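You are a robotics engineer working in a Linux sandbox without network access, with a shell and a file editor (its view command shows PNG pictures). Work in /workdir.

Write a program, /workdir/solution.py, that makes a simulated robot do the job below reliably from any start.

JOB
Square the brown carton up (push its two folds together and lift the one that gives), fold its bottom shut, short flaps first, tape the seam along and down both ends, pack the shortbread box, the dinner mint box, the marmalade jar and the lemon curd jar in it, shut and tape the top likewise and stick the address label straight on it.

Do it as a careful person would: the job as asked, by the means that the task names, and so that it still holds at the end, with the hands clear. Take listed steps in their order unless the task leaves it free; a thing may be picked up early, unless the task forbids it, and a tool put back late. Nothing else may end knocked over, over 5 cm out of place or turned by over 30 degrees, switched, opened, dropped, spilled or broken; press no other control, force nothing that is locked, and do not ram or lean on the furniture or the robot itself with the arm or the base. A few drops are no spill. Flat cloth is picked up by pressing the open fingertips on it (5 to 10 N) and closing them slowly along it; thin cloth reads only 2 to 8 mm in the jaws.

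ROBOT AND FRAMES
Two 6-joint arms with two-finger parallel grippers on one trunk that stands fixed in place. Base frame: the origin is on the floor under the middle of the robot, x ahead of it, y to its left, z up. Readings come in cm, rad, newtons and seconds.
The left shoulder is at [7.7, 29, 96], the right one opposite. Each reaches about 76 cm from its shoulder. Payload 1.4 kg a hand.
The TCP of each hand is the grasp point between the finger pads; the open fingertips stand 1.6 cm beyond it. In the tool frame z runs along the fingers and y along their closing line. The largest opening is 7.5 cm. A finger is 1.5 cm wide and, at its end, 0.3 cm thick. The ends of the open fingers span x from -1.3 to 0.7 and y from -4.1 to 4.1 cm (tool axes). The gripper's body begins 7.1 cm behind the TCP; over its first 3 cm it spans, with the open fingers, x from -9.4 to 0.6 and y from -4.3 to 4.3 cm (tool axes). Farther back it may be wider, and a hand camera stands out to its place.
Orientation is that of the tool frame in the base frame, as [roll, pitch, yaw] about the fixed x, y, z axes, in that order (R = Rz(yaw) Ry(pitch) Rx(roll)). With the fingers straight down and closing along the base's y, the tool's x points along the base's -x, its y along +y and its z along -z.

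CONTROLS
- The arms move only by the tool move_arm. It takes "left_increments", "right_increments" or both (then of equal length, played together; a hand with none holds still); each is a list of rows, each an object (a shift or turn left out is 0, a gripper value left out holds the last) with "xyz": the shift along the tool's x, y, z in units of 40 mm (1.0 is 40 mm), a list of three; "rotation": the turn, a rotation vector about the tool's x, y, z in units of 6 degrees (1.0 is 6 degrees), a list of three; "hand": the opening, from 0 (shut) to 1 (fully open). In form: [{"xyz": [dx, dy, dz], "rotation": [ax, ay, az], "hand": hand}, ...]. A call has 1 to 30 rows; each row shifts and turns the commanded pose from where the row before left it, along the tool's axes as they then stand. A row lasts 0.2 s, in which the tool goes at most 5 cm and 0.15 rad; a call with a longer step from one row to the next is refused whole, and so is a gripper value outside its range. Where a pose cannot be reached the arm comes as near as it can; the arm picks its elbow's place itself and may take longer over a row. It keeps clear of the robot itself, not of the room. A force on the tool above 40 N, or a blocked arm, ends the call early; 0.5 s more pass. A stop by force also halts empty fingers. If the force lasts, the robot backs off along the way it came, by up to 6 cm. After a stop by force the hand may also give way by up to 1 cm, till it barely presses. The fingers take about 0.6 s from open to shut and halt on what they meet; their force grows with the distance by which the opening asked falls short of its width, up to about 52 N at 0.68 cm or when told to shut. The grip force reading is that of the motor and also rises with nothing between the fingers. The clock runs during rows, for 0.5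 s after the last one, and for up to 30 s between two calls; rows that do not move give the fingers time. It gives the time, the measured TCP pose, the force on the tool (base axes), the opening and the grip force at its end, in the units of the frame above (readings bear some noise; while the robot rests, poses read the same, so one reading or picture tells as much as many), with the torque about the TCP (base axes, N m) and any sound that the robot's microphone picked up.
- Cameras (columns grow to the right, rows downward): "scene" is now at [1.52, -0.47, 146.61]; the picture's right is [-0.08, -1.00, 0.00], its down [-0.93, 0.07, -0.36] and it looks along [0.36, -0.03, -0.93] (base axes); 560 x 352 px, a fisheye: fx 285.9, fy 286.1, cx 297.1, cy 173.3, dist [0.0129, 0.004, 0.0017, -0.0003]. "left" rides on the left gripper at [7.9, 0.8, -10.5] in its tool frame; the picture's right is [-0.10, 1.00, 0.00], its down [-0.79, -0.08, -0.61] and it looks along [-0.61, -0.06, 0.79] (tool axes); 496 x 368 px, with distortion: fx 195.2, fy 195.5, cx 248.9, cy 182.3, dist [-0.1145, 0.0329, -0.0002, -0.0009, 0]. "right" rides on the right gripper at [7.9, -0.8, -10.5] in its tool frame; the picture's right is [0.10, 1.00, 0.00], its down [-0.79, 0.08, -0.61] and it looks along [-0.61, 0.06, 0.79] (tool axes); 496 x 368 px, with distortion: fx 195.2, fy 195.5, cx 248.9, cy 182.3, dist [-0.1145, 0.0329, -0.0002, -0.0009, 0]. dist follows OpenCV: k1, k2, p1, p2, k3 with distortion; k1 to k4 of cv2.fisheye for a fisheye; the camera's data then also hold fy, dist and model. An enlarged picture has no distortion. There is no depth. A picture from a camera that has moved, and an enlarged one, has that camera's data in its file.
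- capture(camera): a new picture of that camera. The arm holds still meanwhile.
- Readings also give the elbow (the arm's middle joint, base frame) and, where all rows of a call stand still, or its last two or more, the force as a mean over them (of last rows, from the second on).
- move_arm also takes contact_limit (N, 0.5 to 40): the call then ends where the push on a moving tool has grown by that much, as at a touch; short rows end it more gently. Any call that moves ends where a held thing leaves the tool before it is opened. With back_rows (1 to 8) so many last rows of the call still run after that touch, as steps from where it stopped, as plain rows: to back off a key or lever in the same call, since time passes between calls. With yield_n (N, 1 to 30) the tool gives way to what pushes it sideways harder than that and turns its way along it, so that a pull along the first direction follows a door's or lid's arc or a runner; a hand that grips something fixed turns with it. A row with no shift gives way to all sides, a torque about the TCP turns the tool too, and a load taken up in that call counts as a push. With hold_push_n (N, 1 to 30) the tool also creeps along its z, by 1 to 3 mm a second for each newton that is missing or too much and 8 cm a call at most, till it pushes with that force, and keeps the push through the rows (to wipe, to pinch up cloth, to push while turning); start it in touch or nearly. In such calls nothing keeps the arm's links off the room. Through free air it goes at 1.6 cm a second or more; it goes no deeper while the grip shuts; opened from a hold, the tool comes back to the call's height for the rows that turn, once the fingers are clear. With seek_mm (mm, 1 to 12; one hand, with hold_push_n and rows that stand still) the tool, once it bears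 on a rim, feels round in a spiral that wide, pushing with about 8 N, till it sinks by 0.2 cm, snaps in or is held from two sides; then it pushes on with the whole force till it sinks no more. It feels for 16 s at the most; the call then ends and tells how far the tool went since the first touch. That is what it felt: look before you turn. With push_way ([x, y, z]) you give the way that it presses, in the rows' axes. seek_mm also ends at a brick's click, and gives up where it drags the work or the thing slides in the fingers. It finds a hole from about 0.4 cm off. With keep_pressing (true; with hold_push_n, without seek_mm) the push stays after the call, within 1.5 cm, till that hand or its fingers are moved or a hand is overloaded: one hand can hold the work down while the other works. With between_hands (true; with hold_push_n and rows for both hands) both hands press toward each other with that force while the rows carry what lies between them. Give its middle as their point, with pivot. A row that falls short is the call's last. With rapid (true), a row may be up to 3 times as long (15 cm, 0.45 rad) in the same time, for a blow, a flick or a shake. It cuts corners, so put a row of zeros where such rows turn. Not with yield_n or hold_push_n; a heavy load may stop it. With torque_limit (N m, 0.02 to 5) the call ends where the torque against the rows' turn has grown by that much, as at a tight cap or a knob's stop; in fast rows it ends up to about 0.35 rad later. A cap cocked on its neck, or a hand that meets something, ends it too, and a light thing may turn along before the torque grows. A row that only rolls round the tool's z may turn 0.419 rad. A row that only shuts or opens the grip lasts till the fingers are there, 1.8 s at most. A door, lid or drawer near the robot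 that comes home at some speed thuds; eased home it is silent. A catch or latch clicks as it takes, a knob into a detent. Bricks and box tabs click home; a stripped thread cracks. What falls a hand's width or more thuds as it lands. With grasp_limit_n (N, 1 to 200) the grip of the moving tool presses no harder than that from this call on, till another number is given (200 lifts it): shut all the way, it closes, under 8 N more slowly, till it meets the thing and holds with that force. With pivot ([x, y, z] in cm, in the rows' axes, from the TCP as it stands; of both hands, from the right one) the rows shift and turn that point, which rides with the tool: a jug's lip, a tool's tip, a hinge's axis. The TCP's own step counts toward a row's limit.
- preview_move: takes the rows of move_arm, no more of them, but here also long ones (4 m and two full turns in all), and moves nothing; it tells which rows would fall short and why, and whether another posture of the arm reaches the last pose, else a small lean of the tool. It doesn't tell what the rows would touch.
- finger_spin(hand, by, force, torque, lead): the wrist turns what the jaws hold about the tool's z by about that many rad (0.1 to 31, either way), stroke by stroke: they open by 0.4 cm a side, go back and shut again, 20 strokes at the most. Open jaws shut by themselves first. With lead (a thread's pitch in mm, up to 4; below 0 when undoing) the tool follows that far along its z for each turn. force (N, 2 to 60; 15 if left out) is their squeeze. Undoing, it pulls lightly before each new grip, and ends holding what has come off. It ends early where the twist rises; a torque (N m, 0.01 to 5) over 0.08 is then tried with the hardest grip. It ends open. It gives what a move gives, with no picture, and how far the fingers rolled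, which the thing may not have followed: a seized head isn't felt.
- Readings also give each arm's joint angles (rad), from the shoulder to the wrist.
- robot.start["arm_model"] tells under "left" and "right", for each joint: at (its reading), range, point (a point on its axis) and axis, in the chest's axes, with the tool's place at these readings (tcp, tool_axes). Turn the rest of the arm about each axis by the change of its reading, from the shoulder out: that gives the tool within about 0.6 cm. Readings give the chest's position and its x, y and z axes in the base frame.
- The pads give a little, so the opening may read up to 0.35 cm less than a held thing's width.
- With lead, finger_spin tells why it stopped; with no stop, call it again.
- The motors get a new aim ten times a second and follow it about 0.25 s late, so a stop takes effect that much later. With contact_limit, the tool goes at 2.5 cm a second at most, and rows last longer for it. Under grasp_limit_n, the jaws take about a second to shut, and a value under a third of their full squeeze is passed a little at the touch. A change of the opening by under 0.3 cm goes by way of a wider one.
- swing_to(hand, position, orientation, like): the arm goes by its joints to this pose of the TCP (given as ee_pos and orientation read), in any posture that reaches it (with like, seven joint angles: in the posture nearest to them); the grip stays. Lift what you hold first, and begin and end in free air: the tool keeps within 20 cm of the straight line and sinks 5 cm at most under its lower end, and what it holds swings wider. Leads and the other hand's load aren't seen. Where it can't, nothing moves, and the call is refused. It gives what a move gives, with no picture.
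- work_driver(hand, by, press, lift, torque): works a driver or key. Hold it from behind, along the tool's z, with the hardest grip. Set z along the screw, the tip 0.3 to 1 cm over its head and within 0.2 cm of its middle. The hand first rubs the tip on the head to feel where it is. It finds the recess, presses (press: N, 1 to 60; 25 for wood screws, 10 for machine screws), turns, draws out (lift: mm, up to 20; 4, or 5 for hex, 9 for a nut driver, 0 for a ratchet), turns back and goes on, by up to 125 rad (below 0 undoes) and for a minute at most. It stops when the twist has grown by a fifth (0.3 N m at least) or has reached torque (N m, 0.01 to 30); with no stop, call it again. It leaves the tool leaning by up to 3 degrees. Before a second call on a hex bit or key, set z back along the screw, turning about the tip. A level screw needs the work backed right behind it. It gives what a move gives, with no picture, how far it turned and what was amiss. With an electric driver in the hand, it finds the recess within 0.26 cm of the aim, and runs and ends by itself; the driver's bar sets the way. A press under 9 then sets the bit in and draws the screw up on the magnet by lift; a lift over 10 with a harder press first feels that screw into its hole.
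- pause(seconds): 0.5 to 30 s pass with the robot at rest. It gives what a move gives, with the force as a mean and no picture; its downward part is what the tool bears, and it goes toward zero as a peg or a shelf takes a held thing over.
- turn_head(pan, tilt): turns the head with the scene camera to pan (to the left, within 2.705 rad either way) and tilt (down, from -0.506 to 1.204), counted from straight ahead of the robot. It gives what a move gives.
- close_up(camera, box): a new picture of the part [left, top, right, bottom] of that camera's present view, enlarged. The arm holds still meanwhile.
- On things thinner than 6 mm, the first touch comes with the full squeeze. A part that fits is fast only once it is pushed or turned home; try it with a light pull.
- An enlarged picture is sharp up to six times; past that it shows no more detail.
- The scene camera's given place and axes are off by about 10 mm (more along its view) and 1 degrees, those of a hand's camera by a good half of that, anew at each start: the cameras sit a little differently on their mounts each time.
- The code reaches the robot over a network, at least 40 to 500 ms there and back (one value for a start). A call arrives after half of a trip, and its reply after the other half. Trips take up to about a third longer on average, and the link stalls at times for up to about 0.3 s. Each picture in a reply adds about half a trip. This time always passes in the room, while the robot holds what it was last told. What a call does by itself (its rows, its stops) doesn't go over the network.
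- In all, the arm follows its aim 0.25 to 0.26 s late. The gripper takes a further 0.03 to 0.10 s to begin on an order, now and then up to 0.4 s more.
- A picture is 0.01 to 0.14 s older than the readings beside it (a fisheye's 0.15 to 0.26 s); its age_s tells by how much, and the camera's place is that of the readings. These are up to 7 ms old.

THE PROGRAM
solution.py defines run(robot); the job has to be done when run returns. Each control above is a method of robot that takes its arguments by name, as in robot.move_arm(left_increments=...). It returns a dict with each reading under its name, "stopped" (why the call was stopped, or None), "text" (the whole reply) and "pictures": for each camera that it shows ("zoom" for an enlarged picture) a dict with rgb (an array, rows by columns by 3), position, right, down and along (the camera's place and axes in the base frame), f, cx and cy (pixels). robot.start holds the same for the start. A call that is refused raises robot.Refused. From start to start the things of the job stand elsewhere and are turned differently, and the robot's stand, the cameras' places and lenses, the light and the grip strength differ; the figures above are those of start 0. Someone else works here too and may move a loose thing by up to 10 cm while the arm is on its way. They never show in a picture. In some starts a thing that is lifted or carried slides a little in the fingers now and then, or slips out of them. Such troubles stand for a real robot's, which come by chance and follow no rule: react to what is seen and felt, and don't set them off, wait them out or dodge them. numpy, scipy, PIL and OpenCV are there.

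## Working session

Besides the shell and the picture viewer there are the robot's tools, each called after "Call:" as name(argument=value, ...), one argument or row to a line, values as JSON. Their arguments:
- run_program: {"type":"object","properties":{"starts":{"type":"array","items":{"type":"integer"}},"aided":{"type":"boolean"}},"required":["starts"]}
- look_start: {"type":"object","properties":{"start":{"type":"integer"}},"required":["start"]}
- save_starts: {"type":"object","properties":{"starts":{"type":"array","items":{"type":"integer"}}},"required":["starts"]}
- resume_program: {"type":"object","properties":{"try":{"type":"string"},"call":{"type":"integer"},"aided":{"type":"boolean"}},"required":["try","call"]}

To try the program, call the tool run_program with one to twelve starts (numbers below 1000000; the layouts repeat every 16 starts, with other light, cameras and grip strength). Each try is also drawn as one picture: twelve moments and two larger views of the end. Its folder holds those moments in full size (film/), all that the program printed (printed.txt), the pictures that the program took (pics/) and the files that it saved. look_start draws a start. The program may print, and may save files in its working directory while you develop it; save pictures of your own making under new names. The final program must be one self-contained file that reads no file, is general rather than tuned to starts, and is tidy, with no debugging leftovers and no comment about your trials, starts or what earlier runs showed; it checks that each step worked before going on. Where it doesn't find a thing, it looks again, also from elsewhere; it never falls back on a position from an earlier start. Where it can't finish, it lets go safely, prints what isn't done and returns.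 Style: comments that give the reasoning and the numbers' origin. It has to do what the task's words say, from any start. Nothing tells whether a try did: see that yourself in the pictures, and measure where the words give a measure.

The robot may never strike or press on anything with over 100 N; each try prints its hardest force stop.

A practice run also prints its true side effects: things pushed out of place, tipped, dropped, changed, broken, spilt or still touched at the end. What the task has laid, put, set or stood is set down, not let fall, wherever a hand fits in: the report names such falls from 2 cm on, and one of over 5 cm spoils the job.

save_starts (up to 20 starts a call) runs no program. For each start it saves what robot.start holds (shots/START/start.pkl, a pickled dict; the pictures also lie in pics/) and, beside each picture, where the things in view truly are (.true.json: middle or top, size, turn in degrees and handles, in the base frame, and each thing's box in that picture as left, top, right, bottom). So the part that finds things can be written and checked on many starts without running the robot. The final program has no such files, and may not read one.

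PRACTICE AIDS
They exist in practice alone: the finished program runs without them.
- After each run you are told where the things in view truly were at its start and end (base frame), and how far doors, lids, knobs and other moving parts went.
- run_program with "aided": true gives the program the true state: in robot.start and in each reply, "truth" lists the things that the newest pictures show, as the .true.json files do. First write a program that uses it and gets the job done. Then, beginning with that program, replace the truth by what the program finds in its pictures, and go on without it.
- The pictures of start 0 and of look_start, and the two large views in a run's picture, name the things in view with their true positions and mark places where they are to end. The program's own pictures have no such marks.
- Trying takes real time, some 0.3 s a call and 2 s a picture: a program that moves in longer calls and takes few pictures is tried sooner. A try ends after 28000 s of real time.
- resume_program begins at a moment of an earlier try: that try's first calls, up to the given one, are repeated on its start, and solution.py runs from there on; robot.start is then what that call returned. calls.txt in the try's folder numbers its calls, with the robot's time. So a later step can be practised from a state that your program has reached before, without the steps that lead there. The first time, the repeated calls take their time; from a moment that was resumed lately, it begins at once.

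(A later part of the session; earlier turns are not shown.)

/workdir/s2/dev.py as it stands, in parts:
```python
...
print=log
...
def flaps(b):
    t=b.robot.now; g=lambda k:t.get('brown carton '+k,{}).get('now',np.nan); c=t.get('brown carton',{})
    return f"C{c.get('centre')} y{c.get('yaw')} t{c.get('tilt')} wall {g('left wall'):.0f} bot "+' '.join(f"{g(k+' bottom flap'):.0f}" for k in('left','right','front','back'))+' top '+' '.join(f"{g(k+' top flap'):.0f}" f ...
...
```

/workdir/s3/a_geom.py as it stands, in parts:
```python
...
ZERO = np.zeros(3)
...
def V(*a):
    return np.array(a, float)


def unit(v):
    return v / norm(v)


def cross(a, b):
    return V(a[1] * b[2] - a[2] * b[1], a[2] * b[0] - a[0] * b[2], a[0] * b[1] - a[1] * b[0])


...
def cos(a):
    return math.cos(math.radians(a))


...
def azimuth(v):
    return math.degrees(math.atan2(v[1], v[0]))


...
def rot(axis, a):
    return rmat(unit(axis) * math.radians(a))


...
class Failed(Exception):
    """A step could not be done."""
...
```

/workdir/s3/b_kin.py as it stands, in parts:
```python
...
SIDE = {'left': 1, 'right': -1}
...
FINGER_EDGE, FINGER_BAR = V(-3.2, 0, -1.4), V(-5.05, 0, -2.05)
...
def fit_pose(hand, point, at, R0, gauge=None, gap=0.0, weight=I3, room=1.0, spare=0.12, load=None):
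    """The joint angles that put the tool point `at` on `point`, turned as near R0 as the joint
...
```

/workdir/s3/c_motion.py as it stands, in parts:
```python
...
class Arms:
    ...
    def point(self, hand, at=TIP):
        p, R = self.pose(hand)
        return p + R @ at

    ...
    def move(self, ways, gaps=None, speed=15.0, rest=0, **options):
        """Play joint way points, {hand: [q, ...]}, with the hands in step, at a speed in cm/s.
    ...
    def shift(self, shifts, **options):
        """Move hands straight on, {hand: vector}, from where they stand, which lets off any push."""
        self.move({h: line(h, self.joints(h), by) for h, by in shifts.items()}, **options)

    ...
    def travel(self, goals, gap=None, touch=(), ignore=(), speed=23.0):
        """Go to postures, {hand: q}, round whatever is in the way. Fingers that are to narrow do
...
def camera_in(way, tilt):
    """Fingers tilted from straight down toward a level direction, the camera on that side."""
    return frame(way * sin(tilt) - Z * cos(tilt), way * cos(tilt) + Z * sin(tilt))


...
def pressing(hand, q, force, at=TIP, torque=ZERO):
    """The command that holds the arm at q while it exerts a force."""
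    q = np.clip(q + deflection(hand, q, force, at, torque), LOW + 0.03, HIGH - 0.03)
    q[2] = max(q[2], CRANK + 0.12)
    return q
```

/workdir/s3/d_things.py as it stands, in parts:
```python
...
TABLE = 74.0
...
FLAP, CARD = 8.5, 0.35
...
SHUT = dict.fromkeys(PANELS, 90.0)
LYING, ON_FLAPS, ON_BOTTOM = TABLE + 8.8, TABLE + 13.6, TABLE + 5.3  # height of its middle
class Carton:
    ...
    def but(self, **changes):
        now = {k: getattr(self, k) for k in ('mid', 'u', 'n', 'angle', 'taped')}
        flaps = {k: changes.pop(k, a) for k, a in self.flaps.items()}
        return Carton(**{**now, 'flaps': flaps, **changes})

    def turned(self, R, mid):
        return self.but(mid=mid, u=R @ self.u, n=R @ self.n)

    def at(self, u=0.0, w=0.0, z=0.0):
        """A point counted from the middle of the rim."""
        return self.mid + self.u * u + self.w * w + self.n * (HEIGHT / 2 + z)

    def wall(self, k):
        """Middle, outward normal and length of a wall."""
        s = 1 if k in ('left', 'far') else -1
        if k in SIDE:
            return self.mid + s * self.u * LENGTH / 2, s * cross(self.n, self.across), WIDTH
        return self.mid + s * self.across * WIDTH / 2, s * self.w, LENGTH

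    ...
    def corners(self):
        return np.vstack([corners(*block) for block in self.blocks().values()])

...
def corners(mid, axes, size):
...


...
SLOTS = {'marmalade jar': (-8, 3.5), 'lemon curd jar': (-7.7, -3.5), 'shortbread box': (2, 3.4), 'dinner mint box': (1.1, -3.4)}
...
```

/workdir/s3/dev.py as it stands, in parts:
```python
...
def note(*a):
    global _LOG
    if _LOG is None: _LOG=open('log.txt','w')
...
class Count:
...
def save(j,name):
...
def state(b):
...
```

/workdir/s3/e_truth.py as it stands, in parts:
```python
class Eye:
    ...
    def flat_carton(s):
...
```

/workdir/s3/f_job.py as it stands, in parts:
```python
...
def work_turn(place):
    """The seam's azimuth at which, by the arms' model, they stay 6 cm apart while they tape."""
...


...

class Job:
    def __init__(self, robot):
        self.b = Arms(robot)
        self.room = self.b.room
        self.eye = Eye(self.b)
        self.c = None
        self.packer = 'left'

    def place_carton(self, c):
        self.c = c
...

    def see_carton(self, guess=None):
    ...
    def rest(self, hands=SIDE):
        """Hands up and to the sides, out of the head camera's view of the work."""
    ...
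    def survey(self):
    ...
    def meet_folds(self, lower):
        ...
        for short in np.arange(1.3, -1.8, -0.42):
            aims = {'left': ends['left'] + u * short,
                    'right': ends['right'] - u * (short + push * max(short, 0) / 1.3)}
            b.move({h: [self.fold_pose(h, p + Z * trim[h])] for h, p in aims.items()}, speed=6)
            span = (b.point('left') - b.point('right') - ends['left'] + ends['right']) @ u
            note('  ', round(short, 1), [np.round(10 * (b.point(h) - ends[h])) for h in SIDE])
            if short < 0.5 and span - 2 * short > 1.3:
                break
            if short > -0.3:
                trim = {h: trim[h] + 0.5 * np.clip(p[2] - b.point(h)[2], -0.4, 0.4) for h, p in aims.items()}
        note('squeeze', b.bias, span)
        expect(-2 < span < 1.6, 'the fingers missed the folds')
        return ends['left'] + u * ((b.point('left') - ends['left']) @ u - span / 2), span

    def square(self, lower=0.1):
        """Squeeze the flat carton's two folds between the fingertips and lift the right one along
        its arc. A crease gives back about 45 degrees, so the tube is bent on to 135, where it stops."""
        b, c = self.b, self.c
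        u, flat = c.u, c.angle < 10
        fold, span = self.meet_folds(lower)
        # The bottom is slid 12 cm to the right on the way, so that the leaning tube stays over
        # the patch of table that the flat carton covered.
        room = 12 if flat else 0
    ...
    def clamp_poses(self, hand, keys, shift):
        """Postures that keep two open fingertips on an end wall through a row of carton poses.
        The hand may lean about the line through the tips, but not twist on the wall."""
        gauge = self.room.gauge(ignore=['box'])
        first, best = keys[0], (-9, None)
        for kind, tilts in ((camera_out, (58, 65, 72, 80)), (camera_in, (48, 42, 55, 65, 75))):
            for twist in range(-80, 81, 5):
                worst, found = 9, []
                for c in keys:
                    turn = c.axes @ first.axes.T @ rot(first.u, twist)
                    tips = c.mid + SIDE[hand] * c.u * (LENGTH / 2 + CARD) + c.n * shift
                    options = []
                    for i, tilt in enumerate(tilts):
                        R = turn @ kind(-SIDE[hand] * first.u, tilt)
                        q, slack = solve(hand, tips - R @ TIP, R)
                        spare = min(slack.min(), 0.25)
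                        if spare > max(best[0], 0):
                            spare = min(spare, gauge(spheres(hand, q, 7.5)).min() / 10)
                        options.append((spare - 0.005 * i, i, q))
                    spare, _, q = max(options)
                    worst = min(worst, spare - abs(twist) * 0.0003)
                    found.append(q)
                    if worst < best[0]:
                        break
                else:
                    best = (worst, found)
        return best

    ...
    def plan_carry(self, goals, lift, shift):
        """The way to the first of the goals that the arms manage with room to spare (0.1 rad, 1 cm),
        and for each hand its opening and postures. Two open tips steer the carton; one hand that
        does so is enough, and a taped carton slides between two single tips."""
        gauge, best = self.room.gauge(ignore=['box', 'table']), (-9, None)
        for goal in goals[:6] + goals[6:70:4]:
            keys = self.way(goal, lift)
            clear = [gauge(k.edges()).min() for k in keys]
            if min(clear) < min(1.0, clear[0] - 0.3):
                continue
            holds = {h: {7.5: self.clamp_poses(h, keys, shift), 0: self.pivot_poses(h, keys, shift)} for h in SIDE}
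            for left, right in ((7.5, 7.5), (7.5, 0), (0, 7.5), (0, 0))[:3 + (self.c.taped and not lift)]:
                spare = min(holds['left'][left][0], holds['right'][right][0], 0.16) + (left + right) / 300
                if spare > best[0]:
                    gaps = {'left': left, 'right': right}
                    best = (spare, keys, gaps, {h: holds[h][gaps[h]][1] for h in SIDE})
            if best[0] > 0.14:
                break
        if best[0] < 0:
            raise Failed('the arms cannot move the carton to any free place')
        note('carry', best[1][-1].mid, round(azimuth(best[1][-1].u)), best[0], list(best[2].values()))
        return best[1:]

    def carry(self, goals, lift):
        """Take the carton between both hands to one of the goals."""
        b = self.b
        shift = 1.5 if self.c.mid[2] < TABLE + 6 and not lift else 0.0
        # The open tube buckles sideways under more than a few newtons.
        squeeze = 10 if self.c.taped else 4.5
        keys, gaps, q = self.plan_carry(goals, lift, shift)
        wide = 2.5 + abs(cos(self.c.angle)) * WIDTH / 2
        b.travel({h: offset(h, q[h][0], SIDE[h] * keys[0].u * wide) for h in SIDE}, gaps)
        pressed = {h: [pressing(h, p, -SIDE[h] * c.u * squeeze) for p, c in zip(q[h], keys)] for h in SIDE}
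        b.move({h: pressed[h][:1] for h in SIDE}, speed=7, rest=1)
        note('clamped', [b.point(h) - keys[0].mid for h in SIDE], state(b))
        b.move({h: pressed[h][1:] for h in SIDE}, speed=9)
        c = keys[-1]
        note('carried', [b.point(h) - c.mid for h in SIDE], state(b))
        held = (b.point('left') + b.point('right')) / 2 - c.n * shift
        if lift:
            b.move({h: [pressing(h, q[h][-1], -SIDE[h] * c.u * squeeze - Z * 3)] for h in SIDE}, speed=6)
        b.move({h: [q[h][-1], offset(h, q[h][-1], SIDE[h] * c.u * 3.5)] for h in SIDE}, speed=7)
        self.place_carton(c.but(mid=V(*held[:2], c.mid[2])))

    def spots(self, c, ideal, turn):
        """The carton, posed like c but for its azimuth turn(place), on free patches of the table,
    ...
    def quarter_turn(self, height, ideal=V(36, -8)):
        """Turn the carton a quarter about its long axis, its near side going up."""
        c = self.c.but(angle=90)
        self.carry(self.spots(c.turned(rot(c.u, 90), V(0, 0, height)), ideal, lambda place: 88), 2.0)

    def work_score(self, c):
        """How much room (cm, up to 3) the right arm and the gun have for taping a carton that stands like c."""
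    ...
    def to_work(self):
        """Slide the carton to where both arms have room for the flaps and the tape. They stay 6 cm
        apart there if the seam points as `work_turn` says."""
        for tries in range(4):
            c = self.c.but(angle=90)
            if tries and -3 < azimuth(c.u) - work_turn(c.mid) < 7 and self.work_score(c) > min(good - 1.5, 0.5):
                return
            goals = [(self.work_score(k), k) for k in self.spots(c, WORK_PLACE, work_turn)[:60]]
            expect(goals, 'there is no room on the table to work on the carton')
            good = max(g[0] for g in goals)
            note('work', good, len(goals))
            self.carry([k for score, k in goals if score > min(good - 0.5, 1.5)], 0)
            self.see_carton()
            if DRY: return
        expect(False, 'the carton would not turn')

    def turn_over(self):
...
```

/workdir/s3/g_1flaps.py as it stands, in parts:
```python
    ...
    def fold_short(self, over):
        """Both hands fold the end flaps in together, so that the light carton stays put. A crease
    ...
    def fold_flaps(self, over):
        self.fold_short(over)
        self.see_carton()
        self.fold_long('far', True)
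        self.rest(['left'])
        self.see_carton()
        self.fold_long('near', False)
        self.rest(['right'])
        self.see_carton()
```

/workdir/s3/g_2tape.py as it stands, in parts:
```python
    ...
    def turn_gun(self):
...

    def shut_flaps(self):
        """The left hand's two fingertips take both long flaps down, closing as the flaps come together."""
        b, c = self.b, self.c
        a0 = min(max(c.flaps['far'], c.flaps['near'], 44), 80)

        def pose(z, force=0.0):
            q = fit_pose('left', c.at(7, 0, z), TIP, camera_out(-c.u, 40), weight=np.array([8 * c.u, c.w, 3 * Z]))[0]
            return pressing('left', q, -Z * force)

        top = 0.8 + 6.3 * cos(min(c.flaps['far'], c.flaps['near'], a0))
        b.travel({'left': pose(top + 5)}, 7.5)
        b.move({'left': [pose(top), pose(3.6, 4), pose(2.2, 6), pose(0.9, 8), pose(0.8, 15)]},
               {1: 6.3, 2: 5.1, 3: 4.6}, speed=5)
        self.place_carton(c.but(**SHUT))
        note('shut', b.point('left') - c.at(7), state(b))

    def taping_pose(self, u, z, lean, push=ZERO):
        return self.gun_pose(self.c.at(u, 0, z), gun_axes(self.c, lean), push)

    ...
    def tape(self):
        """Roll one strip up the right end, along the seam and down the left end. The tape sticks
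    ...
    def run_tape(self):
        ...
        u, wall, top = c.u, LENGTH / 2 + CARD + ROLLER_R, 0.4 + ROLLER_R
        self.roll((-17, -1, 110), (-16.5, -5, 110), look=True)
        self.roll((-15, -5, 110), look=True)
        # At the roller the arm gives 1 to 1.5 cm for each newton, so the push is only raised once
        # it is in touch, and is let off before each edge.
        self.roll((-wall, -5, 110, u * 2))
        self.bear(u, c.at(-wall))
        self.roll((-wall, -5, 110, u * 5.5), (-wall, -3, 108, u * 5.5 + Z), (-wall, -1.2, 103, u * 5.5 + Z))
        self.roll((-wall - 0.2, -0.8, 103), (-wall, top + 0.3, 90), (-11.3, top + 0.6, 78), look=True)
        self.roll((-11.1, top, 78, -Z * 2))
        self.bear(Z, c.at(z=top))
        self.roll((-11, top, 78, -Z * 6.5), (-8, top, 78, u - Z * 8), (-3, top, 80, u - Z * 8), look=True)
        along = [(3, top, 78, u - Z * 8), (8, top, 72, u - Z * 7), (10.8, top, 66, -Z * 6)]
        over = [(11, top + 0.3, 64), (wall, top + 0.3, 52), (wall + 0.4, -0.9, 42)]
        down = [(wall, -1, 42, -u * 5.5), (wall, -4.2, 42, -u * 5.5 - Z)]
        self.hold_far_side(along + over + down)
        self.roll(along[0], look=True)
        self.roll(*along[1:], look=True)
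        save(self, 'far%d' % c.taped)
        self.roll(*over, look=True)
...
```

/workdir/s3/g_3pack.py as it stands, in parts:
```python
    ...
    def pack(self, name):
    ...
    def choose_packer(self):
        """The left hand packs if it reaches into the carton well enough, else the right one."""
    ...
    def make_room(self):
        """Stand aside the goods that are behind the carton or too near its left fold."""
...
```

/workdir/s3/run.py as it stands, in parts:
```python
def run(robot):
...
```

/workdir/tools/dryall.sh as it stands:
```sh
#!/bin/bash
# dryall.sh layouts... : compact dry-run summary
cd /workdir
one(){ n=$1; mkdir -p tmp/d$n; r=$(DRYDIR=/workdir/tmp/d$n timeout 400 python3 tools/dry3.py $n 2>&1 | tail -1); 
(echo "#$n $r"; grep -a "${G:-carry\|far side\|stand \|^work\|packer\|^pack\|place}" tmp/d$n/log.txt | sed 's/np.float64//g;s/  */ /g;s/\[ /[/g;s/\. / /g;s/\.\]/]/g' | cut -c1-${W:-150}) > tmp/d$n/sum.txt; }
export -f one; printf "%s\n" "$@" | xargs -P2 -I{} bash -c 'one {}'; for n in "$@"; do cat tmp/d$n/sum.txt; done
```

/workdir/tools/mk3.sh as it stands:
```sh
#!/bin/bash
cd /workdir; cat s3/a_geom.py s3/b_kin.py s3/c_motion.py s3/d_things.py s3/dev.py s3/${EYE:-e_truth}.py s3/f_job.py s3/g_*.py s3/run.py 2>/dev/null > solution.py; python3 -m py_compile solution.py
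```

```bash
cd /workdir; cat s3/g_3pack.py s3/dev.py s3/e_truth.py s3/run.py; cat tools/log.sh tools/dry3.py
```

```text
    # ------------------------------------------------------------ the goods

    def pinches(self, name, packing):
        """Ways to pinch a thing where it stands, the best first, as (score, hand, posture). For
        packing the hand has to stand as it will in the carton: tilted by 6 on a box, by 40 on a jar."""
        mid, axes, size = self.room.blocks[name]
        jar, found = abs(size[0] - size[1]) < 0.1, []
        gauge = self.room.gauge(['box'] if self.c.angle < 10 else [], [name])
        for hand in [self.packer] if packing else SIDE:
            if jar:
                outward = azimuth(mid - V(6, 30 * SIDE[hand], 0))
                ways = [(heading(outward + a), tilt, 0, 0, abs(a) / 300 + abs(tilt - 40) / 200)
                        for a in range(-120, 121, 15) for tilt in ((40,) if packing else (0, 20, 40, 50))]
            elif packing:
                ways = [(s * axes[:, 0], 6, lean, size[0] / 2 - 2.4, abs(lean) / 30)
                        for s in (1, -1) for lean in (0, 6, -6)]
            else:
                ways = [(rot(Z, skew) @ axes[:, 0] * s, tilt, lean, along, (abs(lean) + abs(skew) + 2 * abs(along)) / 30)
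                        for s in (1, -1) for tilt in (0, 15, 30, 42, 49) for along in (0, -1.5, -3, 2)
                        for lean, skew in ((0, 0), (7, 0), (-7, 0), (10, 10), (-10, -10), (10, 18), (-10, -18))]
            for way, tilt, lean, along, cost in ways:
                R = rot(way, lean) @ camera_out(way, tilt)
                tip = V(*mid[:2], TABLE + (2.6 if size[2] > 4.5 else 1.2 + abs(lean) / 30)) + way * along
                p = tip - R @ TIP + jar * way * TIP[2] * sin(tilt)
                q, slack = solve(hand, p, R)
                above, slack_above = solve(hand, p + Z * 7, R)
                spare = min(slack.min(), slack_above.min())
                if spare > 0.05:
                    clear = min(gauge(spheres(hand, k, 7.5)).min() for k in (q, above))
                    if clear > 0.4:
                        found.append((min(clear, 0.9) + 3 * min(spare, 0.25) - cost - 0.3 * (hand == 'right'), hand, q))
        return sorted(found, key=lambda f: -f[0])

    def pick(self, name, choose):
        """Pinch a thing as choose() says, by hand and posture, and lift it. Returns the hand, the
        posture and the thing's pose in the hand's axes."""
        b = self.b
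        for _ in range(4):
            hand, q = choose()
            self.rest([OTHER[hand]])
            b.travel({hand: offset(hand, q, Z * 7)}, 7.5)
            # It may have been moved while the arm was on its way.
            moved = self.eye.thing(name, hand)
            if norm(moved) < 2:
                break
        else:
            raise Failed(f'the {name} does not stay put')
        q = offset(hand, q, moved)
        b.move({hand: [offset(hand, q, Z * z) for z in (5, 2.5, 0)]}, speed=9)
        mid, axes, size = self.room.blocks[name]
        b.grip(hand, 0, grasp_limit_n=25)
        note('pinch', name, hand, b.gap(hand), b.point(hand) - mid)
        if not DRY and not size[1] - 0.8 < b.gap(hand) < size[1] + 1.6:
            b.grip(hand, 7.5)
            b.shift({hand: Z * 7})
            raise Failed(f'the {name} is not in the hand')
        p, R = b.pose(hand)
        del self.room.blocks[name]
        held = R.T @ (mid - p), R.T @ axes, size
        b.load[hand] = outline(*held) + (0, 0, 0, 0.4)
        b.move({hand: [pressing(hand, offset(hand, q, Z * z), Z * GOODS_WEIGHT, ZERO) for z in (0, 3.5, 7)]}, speed=12)
        return hand, q, held

    def set_down(self, hand, q, height, opening):
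        """Lower what the hand holds from `height` to the posture q, let go and rise again."""
        b = self.b
        way = [offset(hand, q, Z * z) for z in np.linspace(height, 0, int(height / 3) + 2)]
        b.travel({hand: pressing(hand, way[0], Z * GOODS_WEIGHT, ZERO)})
        b.move({hand: [pressing(hand, k, Z * GOODS_WEIGHT, ZERO) for k in way[1:-1]]}, speed=12)
        b.move({hand: [offset(hand, q, -Z * 0.3)]}, speed=5)
        short = b.point(hand) - (lambda p, R: p + R @ TIP)(*tool_pose(hand, q))
        note('set', short, b.gap(hand), state(b)[:50])
        if short[2] > 1.5:
            b.move({hand: way[::-1]}, speed=12)
            return False
        b.grip(hand, min(7.5, b.gap(hand) + opening), grasp_limit_n=200)
        b.load[hand] = None
        b.move({hand: way[-2::-1]}, speed=14)
        return True

    def bring(self, name, free={}):
        """Stand a thing where it can be taken for packing, clear of the blocks in `free` too."""
        plan = []

        def choose():
            places, kinds, options = self.free_places(name, free), set(), []
            for score, hand, q in self.pinches(name, False):
                kind = (hand, *np.round(tool_pose(hand, q)[1][:, 2] * 1.6))
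                if kind not in kinds and len(kinds) < 9:
                    kinds.add(kind)
                    rating, *place = self.best_place(name, hand, q, places)
                    options.append((rating + 2 * score, hand, q, place))
            options = [o for o in options if o[3]]
            if not options:
                raise Failed(f'the {name} cannot be stood anywhere better')
            score, hand, q, plan[:] = max(options, key=lambda o: o[0])
            note('place', name, hand, score, self.room.blocks[name][0], plan[1][0])
            return hand, q

        hand = self.pick(name, choose)[0]
        expect(self.set_down(hand, plan[0], 7, 3), f'the {name} did not reach the table')
        self.room.blocks[name] = plan[1]

    def free_places(self, name, free):
        """Free places on the table for a thing, the best first, as (score, middle, turn)."""
        mid, axes, size = self.room.blocks[name]
        others = Room()
        others.blocks = {**self.room.blocks, **free}
        gauge, eye, options = others.gauge(ignore=['table', name]), self.eye, []
        for x in np.arange(max(eye.front + 4, 24), 62, 3):
            for y in np.arange(eye.side + 98, -20, -2.5):
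                for turn in (0, 30, -30, 60, -60, 90, -90):
                    there, T = V(x, y, mid[2]), rot(Z, turn)
                    body = outline(there, T @ axes, size)
                    clear = min(gauge(body).min(), body[:, 0].min() - eye.front, eye.side + 102 - body[:, 1].max())
                    if clear > 2.2:
                        options.append((min(clear, 5) - 0.06 * norm(there[:2] - V(38, 25)) - abs(turn) / 150, there, T))
        return sorted(options, key=lambda o: -o[0])

    def best_place(self, name, hand, q, places):
        """For a thing pinched at posture q: a score, the posture that sets it down at one of the places,
        and its block there."""
        mid, axes, size = was = self.room.blocks[name]
        p, R = tool_pose(hand, q)
        gauge, best = self.room.gauge(ignore=[name]), (-99,)
        for score, there, T in places:
            if score < best[0]:
                break
            q, slack = solve(hand, there + T @ (p - mid), T @ R)
            if slack.min() > 0.12 and gauge(spheres(hand, q, 7.5)).min() > 0.2:
                self.room.blocks[name] = block = (there, T @ axes, size)
                score -= 0 if self.pinches(name, True) else 4
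                if score > best[0]:
                    best = (score, q, block)
        self.room.blocks[name] = was
        return best

    def slot(self, name, hand):
        """Where a thing's middle goes in the carton, and the hand's axes there. With its camera the hand
        is 20 cm long, so it only fits in lengthwise; it leans so that the fingers' roots clear the side wall."""
        c, (u, w), size = self.c, SLOTS[name], GOODS[name]
        R = rot(c.u, math.copysign(8, -w)) @ camera_out(-SIDE[hand] * c.u, 40 if 'jar' in name else 6)
        return c.at(u * SIDE[hand], w, CARD + 0.3 + size[2] / 2 - HEIGHT), R

    def pack(self, name):
        b = self.b

        def choose():
            for _ in range(3):
                ways = self.pinches(name, True)
                if ways:
                    return ways[0][1:]
                self.bring(name)
            raise Failed(f'the {name} cannot be taken')

        hand, _, (at, axes, size) = self.pick(name, choose)
        q = reach(hand, *self.slot(name, hand), at)
        note('pack', name, hand, whois(b, hand, q, size[1] + 1), whois(b, hand, offset(hand, q, Z * 10), size[1]),
             solve(hand, *tool_pose(hand, q))[1].min())
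        expect(self.set_down(hand, q, 20.5, 1.2), f'the {name} did not reach the bottom of the carton')
        self.eye.snap('packed', camera=hand)
        self.rest([hand])

    def choose_packer(self):
        """The left hand packs if it reaches into the carton well enough, else the right one."""
        def spare(hand):
            poses = [(*self.slot(name, hand), 0 if 'jar' in name else 3) for name in SLOTS]
            return min(solve(hand, p - SIDE[hand] * self.c.u * along, R)[1].min() for p, R, along in poses)
        self.packer = 'left' if spare('left') > min(0.0, spare('right')) else 'right'
        note('packer', self.packer, spare('left'), spare('right'))

    def make_room(self):
        """Stand aside the goods that are behind the carton or too near its left fold."""
        c = self.c
        fold = c.mid + c.u * LENGTH / 2 - c.across * WIDTH / 2
        zone = Room()
        zone.blocks = {'fold': (V(*(fold + c.u * 2.5)[:2], TABLE), c.axes, V(8, 20, 18)),
                       'behind': (V(50, fold[1] - 50, TABLE), I3, V(100, 100, 20))}
        for name in sorted(GOODS, key=lambda n: self.room.blocks[n][0][0]):
            if zone.gauge()(outline(*self.room.blocks[name])).min() < 0:
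                self.bring(name, zone.blocks)
        self.rest()


# ---------------------------------------------------------------- dev only
import pickle, builtins, glob, time, os, json
np.set_printoptions(precision=1,suppress=True,linewidth=220,legacy='1.25')
_LOG=None; DRY=bool(os.environ.get('DRY'))
def note(*a):
    global _LOG
    if _LOG is None: _LOG=open('log.txt','w')
    builtins.print(*[round(x,2) if isinstance(x,float) else x for x in a],file=_LOG,flush=True)
class Count:
    def __init__(s,r): s._r=r; s.calls=0; s.start=r.start; s.Refused=r.Refused; s.truth={t['name']:t for t in r.start.get('truth',[])}; s.now=dict(s.truth); s.shots=[]
    def __getattr__(s,k):
        if k.startswith('_'): raise AttributeError(k)
        f=getattr(s._r,k)
        def g(**a):
            s.calls+=1; r=f(**a)
            if 'truth' in r: s.now={t['name']:t for t in r['truth']}; s.truth.update(s.now)
            if r.get('stopped'): note('STOP',s.calls,r['stopped'][:110])
            if r.get('heard'): note('  heard',s.calls,r['heard'])
            for l in r.get('text','').split('\n'):
                if 'short by' in l or 'out of reach' in l: note('  !!',s.calls,l[:250])
            return r
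        return g
def _dump(o): return {k:(('obj',type(x).__name__,_dump(x)) if type(x).__module__==__name__ and not isinstance(x,Count) and k!='b' else _plain(x)) for k,x in o.__dict__.items() if k not in('robot','b','room','eye')}
def _plain(x): return x
def _load(o,d):
    for k,x in d.items():
        if isinstance(x,tuple) and len(x)==3 and isinstance(x[0],str) and x[0]=='obj': v=globals()[x[1]].__new__(globals()[x[1]]); _load(v,x[2]); x=v
        o.__dict__[k]=x
def save(j,name):
    r=j.b.robot; pickle.dump((r.calls,r.truth,r.now,_dump(j),_dump(j.b),_dump(j.eye),j.room.blocks),open(f'ck_{name}.pkl','wb')); note('== ckpt',name,'call',r.calls,'t',j.b.last['time'])
def restore(robot,run,name):
    n,tr,now,dj,db,de,bl=pickle.load(open(glob.glob(f'/workdir/runs/{run}*/ck_{name}.pkl')[0],'rb'))
    r=Count(robot); r.calls=n; r.truth=tr; r.now=now
    if os.environ.get('DRY'): robot.st=dict(db['last'])
    r.start=db['last']; j=Job(r); _load(j,dj); _load(j.b,db); _load(j.eye,de); j.room.blocks=bl; return j
def state(b):
    t=b.robot.now; g=lambda k:t.get('brown carton '+k,{}).get('now',np.nan); c=t.get('brown carton',{})
    return f"| C{c.get('centre')} y{c.get('yaw')} t{c.get('tilt')} wall {g('left wall'):.0f} bot "+' '.join(f"{g(k+' bottom flap'):.0f}" for k in('left','right','front','back'))+' top '+' '.join(f"{g(k+' top flap'):.0f}" for k in('left','right','front','back'))
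def whois(b,h,q,gap,**k):
    s=spheres(h,q,gap,b.load[h]); best=[]
    for n in b.room.blocks:
        if n.startswith(tuple(k.get('ignore',()))): continue
        r=Room(); r.blocks={n:b.room.blocks[n]}; d=r.gauge(k.get('touch',()))(s); best.append((round(d.min(),1),n,int(d.argmin())))
    o=OTHER[h]; t=spheres(o,k.get('other',b.joints(o)),b.gap(o),b.load[o]); d=norm(s[:,None,:3]-t[:,:3],axis=2)-t[:,3]-s[:,3:]
    best.append((round(d.min(),1),'arm',int(np.unravel_index(d.argmin(),d.shape)[0])))
    return sorted(best,key=lambda x:x[0])[:2]
def dproject(c,P):
    d=np.atleast_2d(P)-c['position']; x,y,z=d@c['right'],d@c['down'],d@c['along']; k=c.get('dist')
    r=np.hypot(x,y)+1e-12; t=np.arctan2(r,z); s=t*(1+k[0]*t**2+k[1]*t**4+k[2]*t**6+k[3]*t**8)/r
    return np.column_stack([c['cx']+c['f']*x*s,c['cy']+c['fy']*y*s])[0]
if DRY:
    def expect(ok,why):
        if not ok: note('  (dry)',why)
    def pressing(h,q,*a,**k): return q
class Eye:
    def __init__(s,b): s.b=b; s.room=b.room; s.goods={}
    def snap(s,tag,P=None,size=50,camera='scene'):
        r=s.b.robot
        if P is None: pic=r.capture(camera=camera)['pictures'][camera]
        else:
            c=s.scene; u,v=dproject(c,np.asarray(P,float)); w=size/2/norm(P-c['position'])*c['f']; H,W=c['rgb'].shape[:2]
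            pic=r.close_up(camera='scene',box=[int(max(0,u-w)),int(max(0,v-w)),int(min(W,u+w)),int(min(H,v+w))])['pictures']['zoom']
        if not DRY: pickle.dump((pic,r.now,{k:v for k,v in s.b.last.items() if k not in('pictures','truth')},s.room.blocks),open(f'shot_{r.calls:03d}_{tag}.pkl','wb'))
        return pic
    def table(s):
        s.b.last=s.b.robot.turn_head(pan=-.15,tilt=1.1); s.scene=s.snap('all'); t=s.b.robot.truth
        d=t.get('microwave timer dial',t.get('microwave power dial')); o=V(d['centre'][0]-58,d['centre'][1]-46.6,0); r=s.room; s.front=30+o[0]; s.side=-60+o[1]
        r.put('table',o+V(60,-9,69),I3,(60,102,10)); r.put('wall',o+V(50,-66,100),I3,(110,10,100)); r.put('wall 2',o+V(75,62,100),I3,(34,36,60)); r.put('wall 3',o+V(84,0,95),I3,(8,100,60)); s.o=o
    def flat_carton(s):
        w=s.b.robot.truth['brown carton inside']; n=-heading(w['yaw']+90); u=cross(n,Z)
        return Carton(V(*w['top'][:2],TABLE+.6)-4.5*n-8.5*u,u,n,2.)
    def things(s):
        T=s.b.robot.truth
        for n,size in GOODS.items():
            t=T[n]; s.room.put(n,V(*t['centre']),rot(Z,t['yaw']),size)
        t=T['address label']; R=rot(Z,t['yaw']+90); s.room.put('dispenser',V(*t['centre'][:2],77.7)+R@V(2,0,0),R,(15,13,7.6))
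        if 'red tape gun' not in T: T['red tape gun']={'centre':s.o+V(51.4,-41.6,76.9),'yaw':10}
    def held_gun(s,G,R0):
        s.snap('gun',G+R0@V(-10,3,0),48)
        t=s.b.robot.now.get('red tape gun')
        if DRY: return G,R0
        if t is None or 'handles' not in t: note('   (gun unseen)'); return G,R0
        c=V(*t['centre']); hd=V(*t['handles'][0])-c
        def f(v):
            R=rmat(v)@R0; e=heading(t['yaw']); hz=np.abs(R[2])@V(30.7,12.5,5.8)
            return np.r_[(R@V(-9.34,-1.7,0)-hd)/.05,(np.degrees(np.arccos(np.clip(R[2,2],-1,1)))-t['tilt'])/.3,cross(e,R[:,0])[2]/(.005*np.hypot(*R[:2,0])+1e-3),(hz-np.diff(t['foot_top_z']))/.1,v*.1]
        R=rmat(least_squares(f,np.zeros(3)).x)@R0
        return c-R@GUN_MIDDLE,R
    def gun(s,guess=None):
        if guess is not None:
            s.snap('gunlying',guess[0]+guess[1]@GUN_MIDDLE,48)
            if DRY or 'red tape gun' not in s.b.robot.now: note('   (gun unseen)'); return guess
        t=s.b.robot.truth['red tape gun']; R=rot(Z,t['yaw']); return V(*t['centre'])-R@GUN_MIDDLE,R
    def carton(s,g):
        s.snap('carton',g.mid,52)
        if DRY: return g
        T=s.b.robot.now; nm={'left':'brown carton left wall','right':'brown carton right wall','A':'brown carton','B':'brown carton back wall'}
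        P={k:V(*T[n]['centre']) for k,n in nm.items() if n in T}
        a=T.get(nm['left'],T.get(nm['right'],{})).get('now',180-T.get(nm['B'],{}).get('now',90))
        def make(v): return g.turned(rot(Z,v[2]),g.mid+V(v[0],v[1],v[3])).but(angle=a if not g.taped else 90.)
        def f(v):
            c=make(v); W=[c.wall(k)[0]+c.out(k)*.17 for k in PANELS]
            return np.concatenate([min((w-p for w in (W[:2] if k in SIDE else W[2:])),key=norm) for k,p in P.items()]+[v*.003])
        r=least_squares(f,np.zeros(4)); c=make(r.x); end='top' if g.taped else 'bottom'
        for k in PANELS:
            h=c.flap(k,0)[0]; cand=[t for n,t in T.items() if end+' flap' in n and norm(V(*t['pivot'])-h)<3]
            if cand: c.flaps[k]=cand[0]['now']
        note('  see',c.mid,round(azimuth(c.u),1),round(a),'off',r.x,'res',round(np.abs(r.fun).max(),2),len(P),[round(x) for x in c.flaps.values()]); return c

    def thing(s,name,hand):
        s.snap('thing',camera=hand); t=s.b.robot.now.get(name); was=s.room.blocks[name]
        if DRY or t is None: return ZERO
        s.room.put(name,V(*t['centre']),rot(Z,t['yaw']),GOODS[name]); return (V(*t['centre'])-was[0])*(1,1,0)
def run(robot):
    j=restore(robot,'049_start3','square'); b=j.b
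    for kind,tilt,twist,gap in ((camera_in,42,65,7.5),(camera_in,60,65,7.5),(camera_out,65,-30,7.5),(None,40,20,0)):
        c=j.c.but(angle=90); q={}
        for h in SIDE:
            tips=c.mid+SIDE[h]*c.u*12.35
            if h=='left': R=rot(c.u,-45)@camera_out(-c.u,65)
            elif kind: R=rot(c.u,-twist)@kind(c.u,tilt)
            else: R=rot(c.u,-twist)@rot(cross(c.u,Z),tilt)@frame(-Z,-cross(c.u,Z))
            q[h]=fit_pose(h,tips,TIP,R,spare=.05)[0]; note('  fit',h,np.degrees(norm(rvec(tool_pose(h,q[h])[1]@R.T))),whois(b,h,q[h],7.5,touch=['box']))
        try:
            b.travel({h:offset(h,q[h],SIDE[h]*c.u*3) for h in SIDE},{'left':7.5,'right':gap})
        except Failed as e: note(e); continue
        for z in (0,2,5,5,5,0):
            b.move({h:[pressing(h,offset(h,q[h],Z*z),-SIDE[h]*c.u*10)] for h in SIDE},speed=8,rest=1); j.eye.snap('lift',c.mid,56); T=b.robot.now; o=[]
            for h in SIDE:
                w=T.get(f'brown carton {h} wall'); o+=[b.point(h)-w['centre'] if w else None, w['centre'][2] if w else None]
            note(tilt,z,*o,b.pose('right')[1][:,2]*10,state(b)[:50])
        b.move({h:[q[h],offset(h,q[h],SIDE[h]*c.u*3.5)] for h in SIDE},speed=8); j.see_carton()
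#!/bin/bash
# log.sh run [tail]
for d in /workdir/runs/$1*; do echo "## $(basename $d)"; cat $d/log.txt | grep -v "^   feel\|^   -\?[0-9]" | grep -v "${X:-zzzz}" | sed 's/np.float64//g;s/array//g;s/ top [-0-9nan ]*$//;s/| C\[[^]]*\] y[-0-9.None]* t[0-9None]*/|/;s/  */ /g;s/\[ /[/g;s/\. / /g' | cut -c1-${W:-150} | tail -${2:-60}; done; date
# dry run: perfect arm, no world; only checks reach and syntax
import sys,pickle,importlib.util,numpy as np,os
os.environ["DRY"]="1"; os.chdir(os.environ.get('DRYDIR','/workdir/tmp'))
sp=importlib.util.spec_from_file_location('sol','/workdir/solution.py'); S=importlib.util.module_from_spec(sp); sp.loader.exec_module(S)
from scipy.spatial.transform import Rotation as Ro
_rpy=lambda o: Ro.from_euler('xyz',o).as_matrix()
class Fake:
    class Refused(Exception): pass
    def __init__(s,n):
        s.start=pickle.load(open(f'/workdir/shots/{n}/start.pkl','rb')); s.st=dict(s.start); s.t=0; s.calls=0
        import json
        s.st['truth']=s.start['truth']=json.load(open(f'/workdir/shots/{n}/pics/000_scene.true.json'))['things']
    def rep(s): s.calls+=1; s.st['time']=round(s.t,1); s.st['text']=''; s.st['stopped']=None; return dict(s.st)
    def move_arm(s,**k):
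        for h in('left','right'):
            p=np.array(s.st[h+'_ee_pos']);R=_rpy(s.st[h+'_orientation'])
            rows=k.get(h+'_increments',[])
            for r in rows:
                assert np.linalg.norm(r.get('xyz',[0]))*4<=5.001 and np.linalg.norm(r.get('rotation',[0]))*np.radians(6)<=.1501
                p=p+R@np.array(r.get('xyz',[0,0,0]))*4; R=R@Ro.from_rotvec(np.array(r.get('rotation',[0,0,0]))*np.radians(6)).as_matrix()
            s.st[h+'_ee_pos']=p.tolist(); s.st[h+'_orientation']=Ro.from_matrix(R).as_euler('xyz').tolist()
            for r in rows:
                if 'hand' in r: s.st[h+'_finger_gap']=r['hand']*7.5
            if rows: n=len(rows); s.st[h+'_joint angles']=np.insert(S.solve(h,p,R)[0],2,0).tolist()
        s.t+=n*.2+.8; return s.rep()
    def swing_to(s,hand,position,orientation,like=None):
        s.st[hand+'_ee_pos']=position; s.st[hand+'_orientation']=orientation; assert S.margin(hand,np.array(position),_rpy(orientation))>0; return s.rep()
    def turn_head(s,**k): return s.rep()
    def pause(s,**k): return s.rep()
    def capture(s,camera): return {'pictures':{camera:s.start['pictures'][camera]},'truth':s.st['truth']}
    def close_up(s,camera,box): return {'pictures':{'zoom':s.start['pictures'][camera]},'truth':s.st['truth']}
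f=Fake(int(sys.argv[1]))
S.run(f); print('dry ok',round(f.t),'s',f.calls,'calls')
```

```bash
cd /workdir; for s in 0 2 3 7; do echo "## $s"; grep -n "beside" -A26 runs/049_start$s/log.txt | sed 's/array//g;s/np.float64//g;s/ top [-0-9nan ]*$//' | cut -c1-170 | grep -v feel | head -16; done
```

```text
## 0
8:beside 0.43 1 [([ 0. , -4.4, -9. ]), ([ 0.6,  3.4, -9.4])]
15-   1.3 [([ 0., 15., -1.]), ([ -1., -24.,  -4.])]
16-   0.9 [([-0., 11., -0.]), ([  1., -18.,   3.])]
17-   0.5 [([-2.,  7., -0.]), ([ -0., -10.,   1.])]
18-   0.0 [([-2.,  2.,  0.]), ([ 1., -6.,  0.])]
19-   -0.4 [([-2., -3.,  1.]), ([ 1., -1.,  1.])]
20-   -0.8 [([-1., -5.,  1.]), ([1., 2., 1.])]
21-   -1.2 [([ 1., -5.,  1.]), ([1., 3., 0.])]
22-squeeze {'left': ([ 0. ,  0. , -0.3]), 'right': ([0. , 0. , 0.3])} -0.79
23-(2, 28) [ 0.1 -1.5  0.4] [ -0.  -39.9   0.8] | C[47.5, 1.1, 74.2] y-90.0 t0 wall 2 bot 0 -0 0 nan
24-(38, 5) [ 0.3 -3.4  0.1] [ -0.1 -40.9   9.5] | C[47.7, -1.8, 74.2] y-91.0 t0 wall 33 bot 0 -0 nan 0
25-apart 39.38
26-(118, 2.5) [  0.3 -12.4   1.2] [  0.2 -28.7  12.6] | C[47.6, -15.1, 74.5] y-92.0 t2 wall 135 bot 0 -0 nan 0
27-(142, 3) [ 0.1  3.5 13. ] [  0.4 -26.8  11.6] | C[47.9, -13.3, 74.2] y-92.0 t0 wall 135 bot 0 -0 0 nan
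28-(75, 0) [ 0.1  3.5 13. ] [  0.1 -40.   15.1] | C[47.9, -13.3, 74.2] y-92.0 t0 wall 92 bot -0 -0 nan 0
29-  see [ 47.9 -13.1  82.9] 87.9 91 off [ 0.4 -2.2 -2.1  0.1] res 0.04 4 [0, 0, 0, 0]
## 2
5:beside 0.43 0 [([-0.4, -4.4, -9. ]), ([ 0.7,  4.2, -9. ])]
11-   1.3 [([ 3., 13., -0.]), ([ -3., -13.,  -2.])]
12-   0.9 [([ 0., 11., -1.]), ([-3., -9., -1.])]
13-   0.5 [([-0.,  5.,  1.]), ([-2., -4.,  1.])]
14-   0.0 [([0., 0., 3.]), ([-1., -1.,  1.])]
15-   -0.4 [([-2., -3.,  1.]), ([0., 3., 1.])]
16-   -0.8 [([-1., -6.,  1.]), ([0., 6., 0.])]
17-   -1.2 [([-2., -7.,  1.]), ([ 3.,  6., -2.])]
18-   -1.6 [([-2., -7.,  1.]), ([ 4.,  6., -3.])]
19-squeeze {'left': ([ 0. ,  0. , -0.3]), 'right': ([ 0. ,  0. , -0.2])} -1.38
20-(2, 28) [-0.3 -1.6  0.5] [ -2.8 -39.9   0.7] | C[33.4, -10.6, 74.3] y-94.0 t0 wall 2 bot 0 nan 0 0
21-(38, 5) [-0.5 -3.   0.2] [ -2.8 -41.5   9.5] | C[33.2, -12.4, 76.9] y-94.0 t13 wall 2 bot 0 nan 0 0
22-apart 41.05
23-(3, -3) [-0.1 -0.1 -0.1] [ -3.4 -41.8   0.7] | C[33.1, -10.9, 74.2] y-96.0 t0 wall 2 bot 0 nan 0 0
## 3
2:beside 0.44 0 [([-0.6, -4.3, -9. ]), ([ 0.6,  4.3, -9. ])]
9-   1.3 [([ 3., 12., -1.]), ([ -4., -13.,  -5.])]
10-   0.9 [([ 1., 11., -1.]), ([ -1., -11.,  -1.])]
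11-   0.5 [([ 0.,  6., -0.]), ([-2., -6.,  0.])]
12-   0.0 [([0., 2., 2.]), ([-2., -2.,  0.])]
13-   -0.4 [([-1.,  0.,  1.]), ([-1.,  1., -0.])]
14-   -0.8 [([ 1., -0.,  1.]), ([-0.,  2., -1.])]
15-squeeze {'left': ([0., 0., 0.]), 'right': ([0., 0., 0.])} -0.23
16-(2, 28) [-0.3 -0.9  0.5] [ -5.6 -40.2   0.8] | C[43.7, -7.6, 74.2] y-98.0 t0 wall 3 bot 0 -0 0 0
17-(38, 5) [-0.4 -3.1  0.1] [ -5.8 -40.9   9.7] | C[43.2, -10.6, 74.2] y-98.0 t0 wall 34 bot 0 -0 0 0
18-apart 39.56
19-(118, 2.5) [ -2.2 -12.1   0.4] [ -4.4 -28.8  12.6] | C[40.7, -23.5, 74.5] y-100.0 t2 wall 135 bot 0 -0 nan 0
20-(142, 3) [ 0.2  3.4 12.4] [ -3.4 -26.1  12. ] | C[41.6, -21.3, 74.2] y-101.0 t0 wall 135 bot 0 -0 nan 0
21-(75, 0) [ 0.2  3.4 12.4] [ -5.6 -39.8  15.1] | CNone yNone tNone wall 106 bot nan -0 0 0
22-  see [ 40.5 -26.5  82.9] 81.5 92 off [-1.5 -7.6 -0.5  0.1] res 0.06 4 [0, 0, 0, 0]
23-== ckpt square call 31 t 40.9
## 7
5:beside 0.44 0 [([-1.2, -4.2, -9. ]), ([ 1.2,  4.2, -9. ])]
12-   1.3 [([ 4., 12.,  0.]), ([ -5., -13.,  -3.])]
13-   0.9 [([3., 9., 1.]), ([ -4., -10.,  -0.])]
14-   0.5 [([2., 5., 1.]), ([-4., -6., -1.])]
15-   0.0 [([-1.,  0.,  1.]), ([-2., -2.,  0.])]
16-   -0.4 [([-1., -3.,  1.]), ([-1.,  2., -1.])]
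17-   -0.8 [([-0., -5.,  2.]), ([ 1.,  3., -1.])]
18-   -1.2 [([ 1., -4.,  0.]), ([ 4.,  5., -1.])]
19-squeeze {'left': ([ 0. ,  0. , -0.2]), 'right': ([0. , 0. , 0.1])} -0.92
20-(2, 28) [-0.3 -1.6  0.4] [-11.  -38.8   0.8] | C[41.7, -9.7, 74.2] y-106.0 t0 wall 2 bot 0 nan 0 0
21-(38, 5) [-0.6 -3.5  0.3] [-11.5 -39.1   9.8] | C[41.1, -12.5, 74.3] y-107.0 t1 wall 34 bot 0 -0 0 0
22-apart 39.33
23-(118, 2.5) [ -3.5 -12.    0.7] [ -8.6 -28.6  11.7] | C[37.0, -22.9, 74.3] y-110.0 t1 wall 127 bot 0 -0 nan nan
24-(142, 3) [ 0.9  3.2 12.7] [ -6.6 -25.4   9.4] | C[38.4, -20.6, 74.2] y-109.0 t0 wall 135 bot -0 -0 0 nan
25-(75, 0) [ 0.9  3.2 12.7] [-11.  -38.2  15. ] | C[38.3, -20.6, 74.2] y-109.0 t0 wall 89 bot -0 -0 nan 0
26-  see [ 38.3 -20.8  82.9] 71.1 88 off [-0.3  0.4 -2.9  0.1] res 0.06 4 [0, 0, 0, 0]
```

```bash
cd /workdir; python3 - <<'E'
import re
f='s3/f_job.py'; s=open(f).read()
s=s.replace("if short > -0.3:\n","if span - 2 * short < 0.6:\n")
s=s.replace("(camera_in, (48, 42, 55, 65, 75))","(camera_in, (56, 63, 70, 78))")
s=s.replace("""        The hand may lean about the line through the tips, but not twist on the wall.\"\"\"""","""        The hand may lean about the line through the tips, but not twist on the wall. Leaning by
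        56 degrees or more, a camera on the wall's side stays 4 cm off it.\"\"\"""")
s=s.replace("squeeze = 10 if self.c.taped else 4.5","squeeze = 10 if self.c.taped else 8.5")
s=s.replace("""    def square(self, lower=0.1):""","""    def square_up(self):
        for lower in (0.05, -0.15, 0.2, 0.0, -0.3, 0.1):
            try:
                self.square(lower)
            except Failed as trouble:
                note('square:', trouble)
                self.back_off()
                self.rest()
                self.place_carton(self.eye.flat_carton())
                continue
            if abs(self.c.angle - 90) < 15:
                return
        raise Failed('the carton would not square up')

    def back_off(self):
        \"\"\"Draw both hands back along their fingers and up.\"\"\"
        b = self.b
        b.shift({h: unit(Z - b.pose(h)[1][:, 2]) * 6 for h in SIDE if b.point(h)[2] < TABLE + 24} or {'left': ZERO})

    def square(self, lower):""")
s=s.replace("""        self.carry(self.spots(c.turned(rot(c.u, 90), V(0, 0, height)), ideal, lambda place: 88), 2.0)
""","""        for last in (False, True):
            c = self.c.but(angle=90)
            try:
                return self.carry(self.spots(c.turned(rot(c.u, 90), V(0, 0, height)), ideal, lambda place: 88), 2.0)
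            except Unplanned:
                if last:
                    raise
            # Straight in front of the robot, the wrists have most room to turn.
            self.carry(self.spots(c, V(38, -8), lambda place: 88), 0)
            self.see_carton()
""").replace("""near side going up.\"\"\"
        c = self.c.but(angle=90)
""","""near side going up.\"\"\"
""")
s=s.replace("raise Failed('the arms cannot move the carton to any free place')","raise Unplanned('the arms cannot move the carton to any free place')")
s=s.replace("class Job:","class Unplanned(Failed):\n    \"\"\"No way was found to do a step; nothing has moved.\"\"\"\n\n\nclass Job:")
s=s.replace("if tries and -3 < azimuth(c.u) - work_turn(c.mid) < 7 and self.work_score(c) > min(good - 1.5, 0.5):",
 "if (tries and -3 < azimuth(c.u) - work_turn(c.mid) < 7 and self.work_score(c) > min(good - 1.5, 0.5)\n                    and c.corners()[:, 0].min() > self.eye.front - 3):")
open(f,'w').write(s)
f='s3/g_1flaps.py'; s=open(f).read()
s=s.replace("""        self.fold_short(over)
        self.see_carton()
""","""        self.fold_short(over)
        self.see_carton()
        self.to_work()
""")
open(f,'w').write(s)
f='s3/g_2tape.py'; s=open(f).read()
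a=s.index("    def shut_flaps(self):"); b=s.index("    def taping_pose")
s=s[:a]+'''    def shut_flaps(self):
        """The left hand lays a finger level across both long flaps' edges and takes them down."""
        b, c = self.b, self.c
        way = rot(Z, 108) @ c.u

        def pose(z, force=0.0):
            q = fit_pose('left', c.at(7, 0.5, z), FINGER_EDGE + V(-0.8, 0, -0.8), camera_in(way, 40),
                         weight=np.array([8 * cross(way, Z), 2 * way, Z]))[0]
            return pressing('left', q, -Z * force, FINGER_EDGE)

        top = 0.8 + FLAP * cos(min(c.flaps['far'], c.flaps['near'], 45))
        b.travel({'left': pose(top + 4)}, 0)
        b.move({'left': [pose(top), pose(3.6, 4), pose(2.2, 6), pose(0.9, 8), pose(0.8, 15)]}, speed=6)
        self.place_carton(c.but(**SHUT))
        note('shut', b.point('left') - c.at(7), b.pose('left')[1].T @ Z * 10, azimuth(b.pose('left')[1][:, 2]) - azimuth(c.u), state(b))

'''+s[b:]
s=s.replace("(-11.3, top + 0.6, 78)","(-10.6, top + 0.6, 78)").replace("(-11.1, top, 78, -Z * 2)","(-10.4, top, 78, -Z * 2)").replace("(-11, top, 78, -Z * 6.5)","(-10.4, top, 78, -Z * 6.5)")
open(f,'w').write(s)
open('s3/run.py','w').write('''def run(robot):
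  try:
    j=Job(Count(robot)); j.survey(); j.make_room(); save(j,'room'); j.square_up(); save(j,'square')
    j.quarter_turn(ON_FLAPS); j.see_carton(); save(j,'stand')
    j.fold_flaps(135); save(j,'flaps0')
    j.turn_gun(); save(j,'gun')
    j.tape(); save(j,'taped0')
    j.turn_over(); j.choose_packer(); save(j,'over')
    for n in SLOTS: j.pack(n); j.see_carton(); save(j,n[:4])
    j.fold_flaps(117); save(j,'flaps1')
    j.tape(); save(j,'taped1')
  except Failed as e: note('FAILED',e); print(e)
''')
E
cp s3/run.py s3/run_main.txt; tools/mk3.sh; cat tools/dryc.sh; time tools/dryc.sh 0 2 3 7 1 12
```

```text
#!/bin/bash
G=${G:-'^carry\|packer\|^place\|^work [0-2-]'} /workdir/tools/dryall.sh "$@" | awk '/^#/{printf "\n"} {printf "%s; ",$0}' | sed 's/place /P /g;s/shortbread box/S/g;s/dinner mint box/M/g;s/marmalade jar/J1/g;s/lemon curd jar/J2/g;s/ 7[57]\.[0-9]\]/]/g;s/ 77 \?\]/]/g;s/carry/c/g;s/ 8[27]\.[68]\]/]/g;s/ 79.3\]/]/g;s/\[7.5, 7.5\]/TT/g;s/\[7.5, 0\]/Tp/g;s/\[0, 7.5\]/pT/g;s/\[0, 0\]/pp/g;s/ 88 / /g'; echo; date

#0 dry ok 109 s 55 calls; P S left 4.81 [65.5 14] [40 25.5]; P M left 3.02 [66.2 -5.2] [55 25.5]; c [40 -8] 0.18 Tp; 
#2 dry ok 89 s 47 calls; P J1 left 7.66 [31.3 9.2] [30 18]; c [42 -12] 0.01 Tp; 
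#3 dry ok 79 s 38 calls; c [36 -8] 0.2 TT; 
#7 dry ok 98 s 47 calls; P M left 7.86 [57.5 5.3] [42 25.5]; c [36 -8] 0.2 TT; 
#1 dry ok 123 s 60 calls; P J1 left 7.52 [28 18] [30 25.6]; P S left 7.08 [52 7.8] [48 18.1]; c [36 0] 0.1 Tp; c [34 -6] 0.18 pT; work 1.48 26; 
#12 dry ok 97 s 46 calls; P M right 4.22 [69.6 -26.2] [37 20.5]; c [40 -12] 0.18 Tp; 
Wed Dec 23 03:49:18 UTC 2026
real	0m24.311s
user	0m44.945s
sys	0m0.401s
```

```bash
cd /workdir; G='^carry\|packer\|^work [0-2-]\|FAILED' tools/dryc.sh 0 2 3 7 1
```

```text
#0 dry ok 109 s 55 calls; c [40 -8] 0.18 Tp; FAILED the arms cannot move the carton to any free place; 
#2 dry ok 89 s 47 calls; c [42 -12] 0.01 Tp; FAILED the arms cannot move the carton to any free place; 
#3 dry ok 79 s 38 calls; c [36 -8] 0.2 TT; FAILED the arms cannot move the carton to any free place; 
#7 dry ok 98 s 47 calls; c [36 -8] 0.2 TT; FAILED the arms cannot move the carton to any free place; 
#1 dry ok 123 s 60 calls; c [36 0] 0.1 Tp; c [34 -6] 0.18 pT; work 1.48 26; FAILED the arms cannot move the carton to any free place; 
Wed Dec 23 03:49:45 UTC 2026
```

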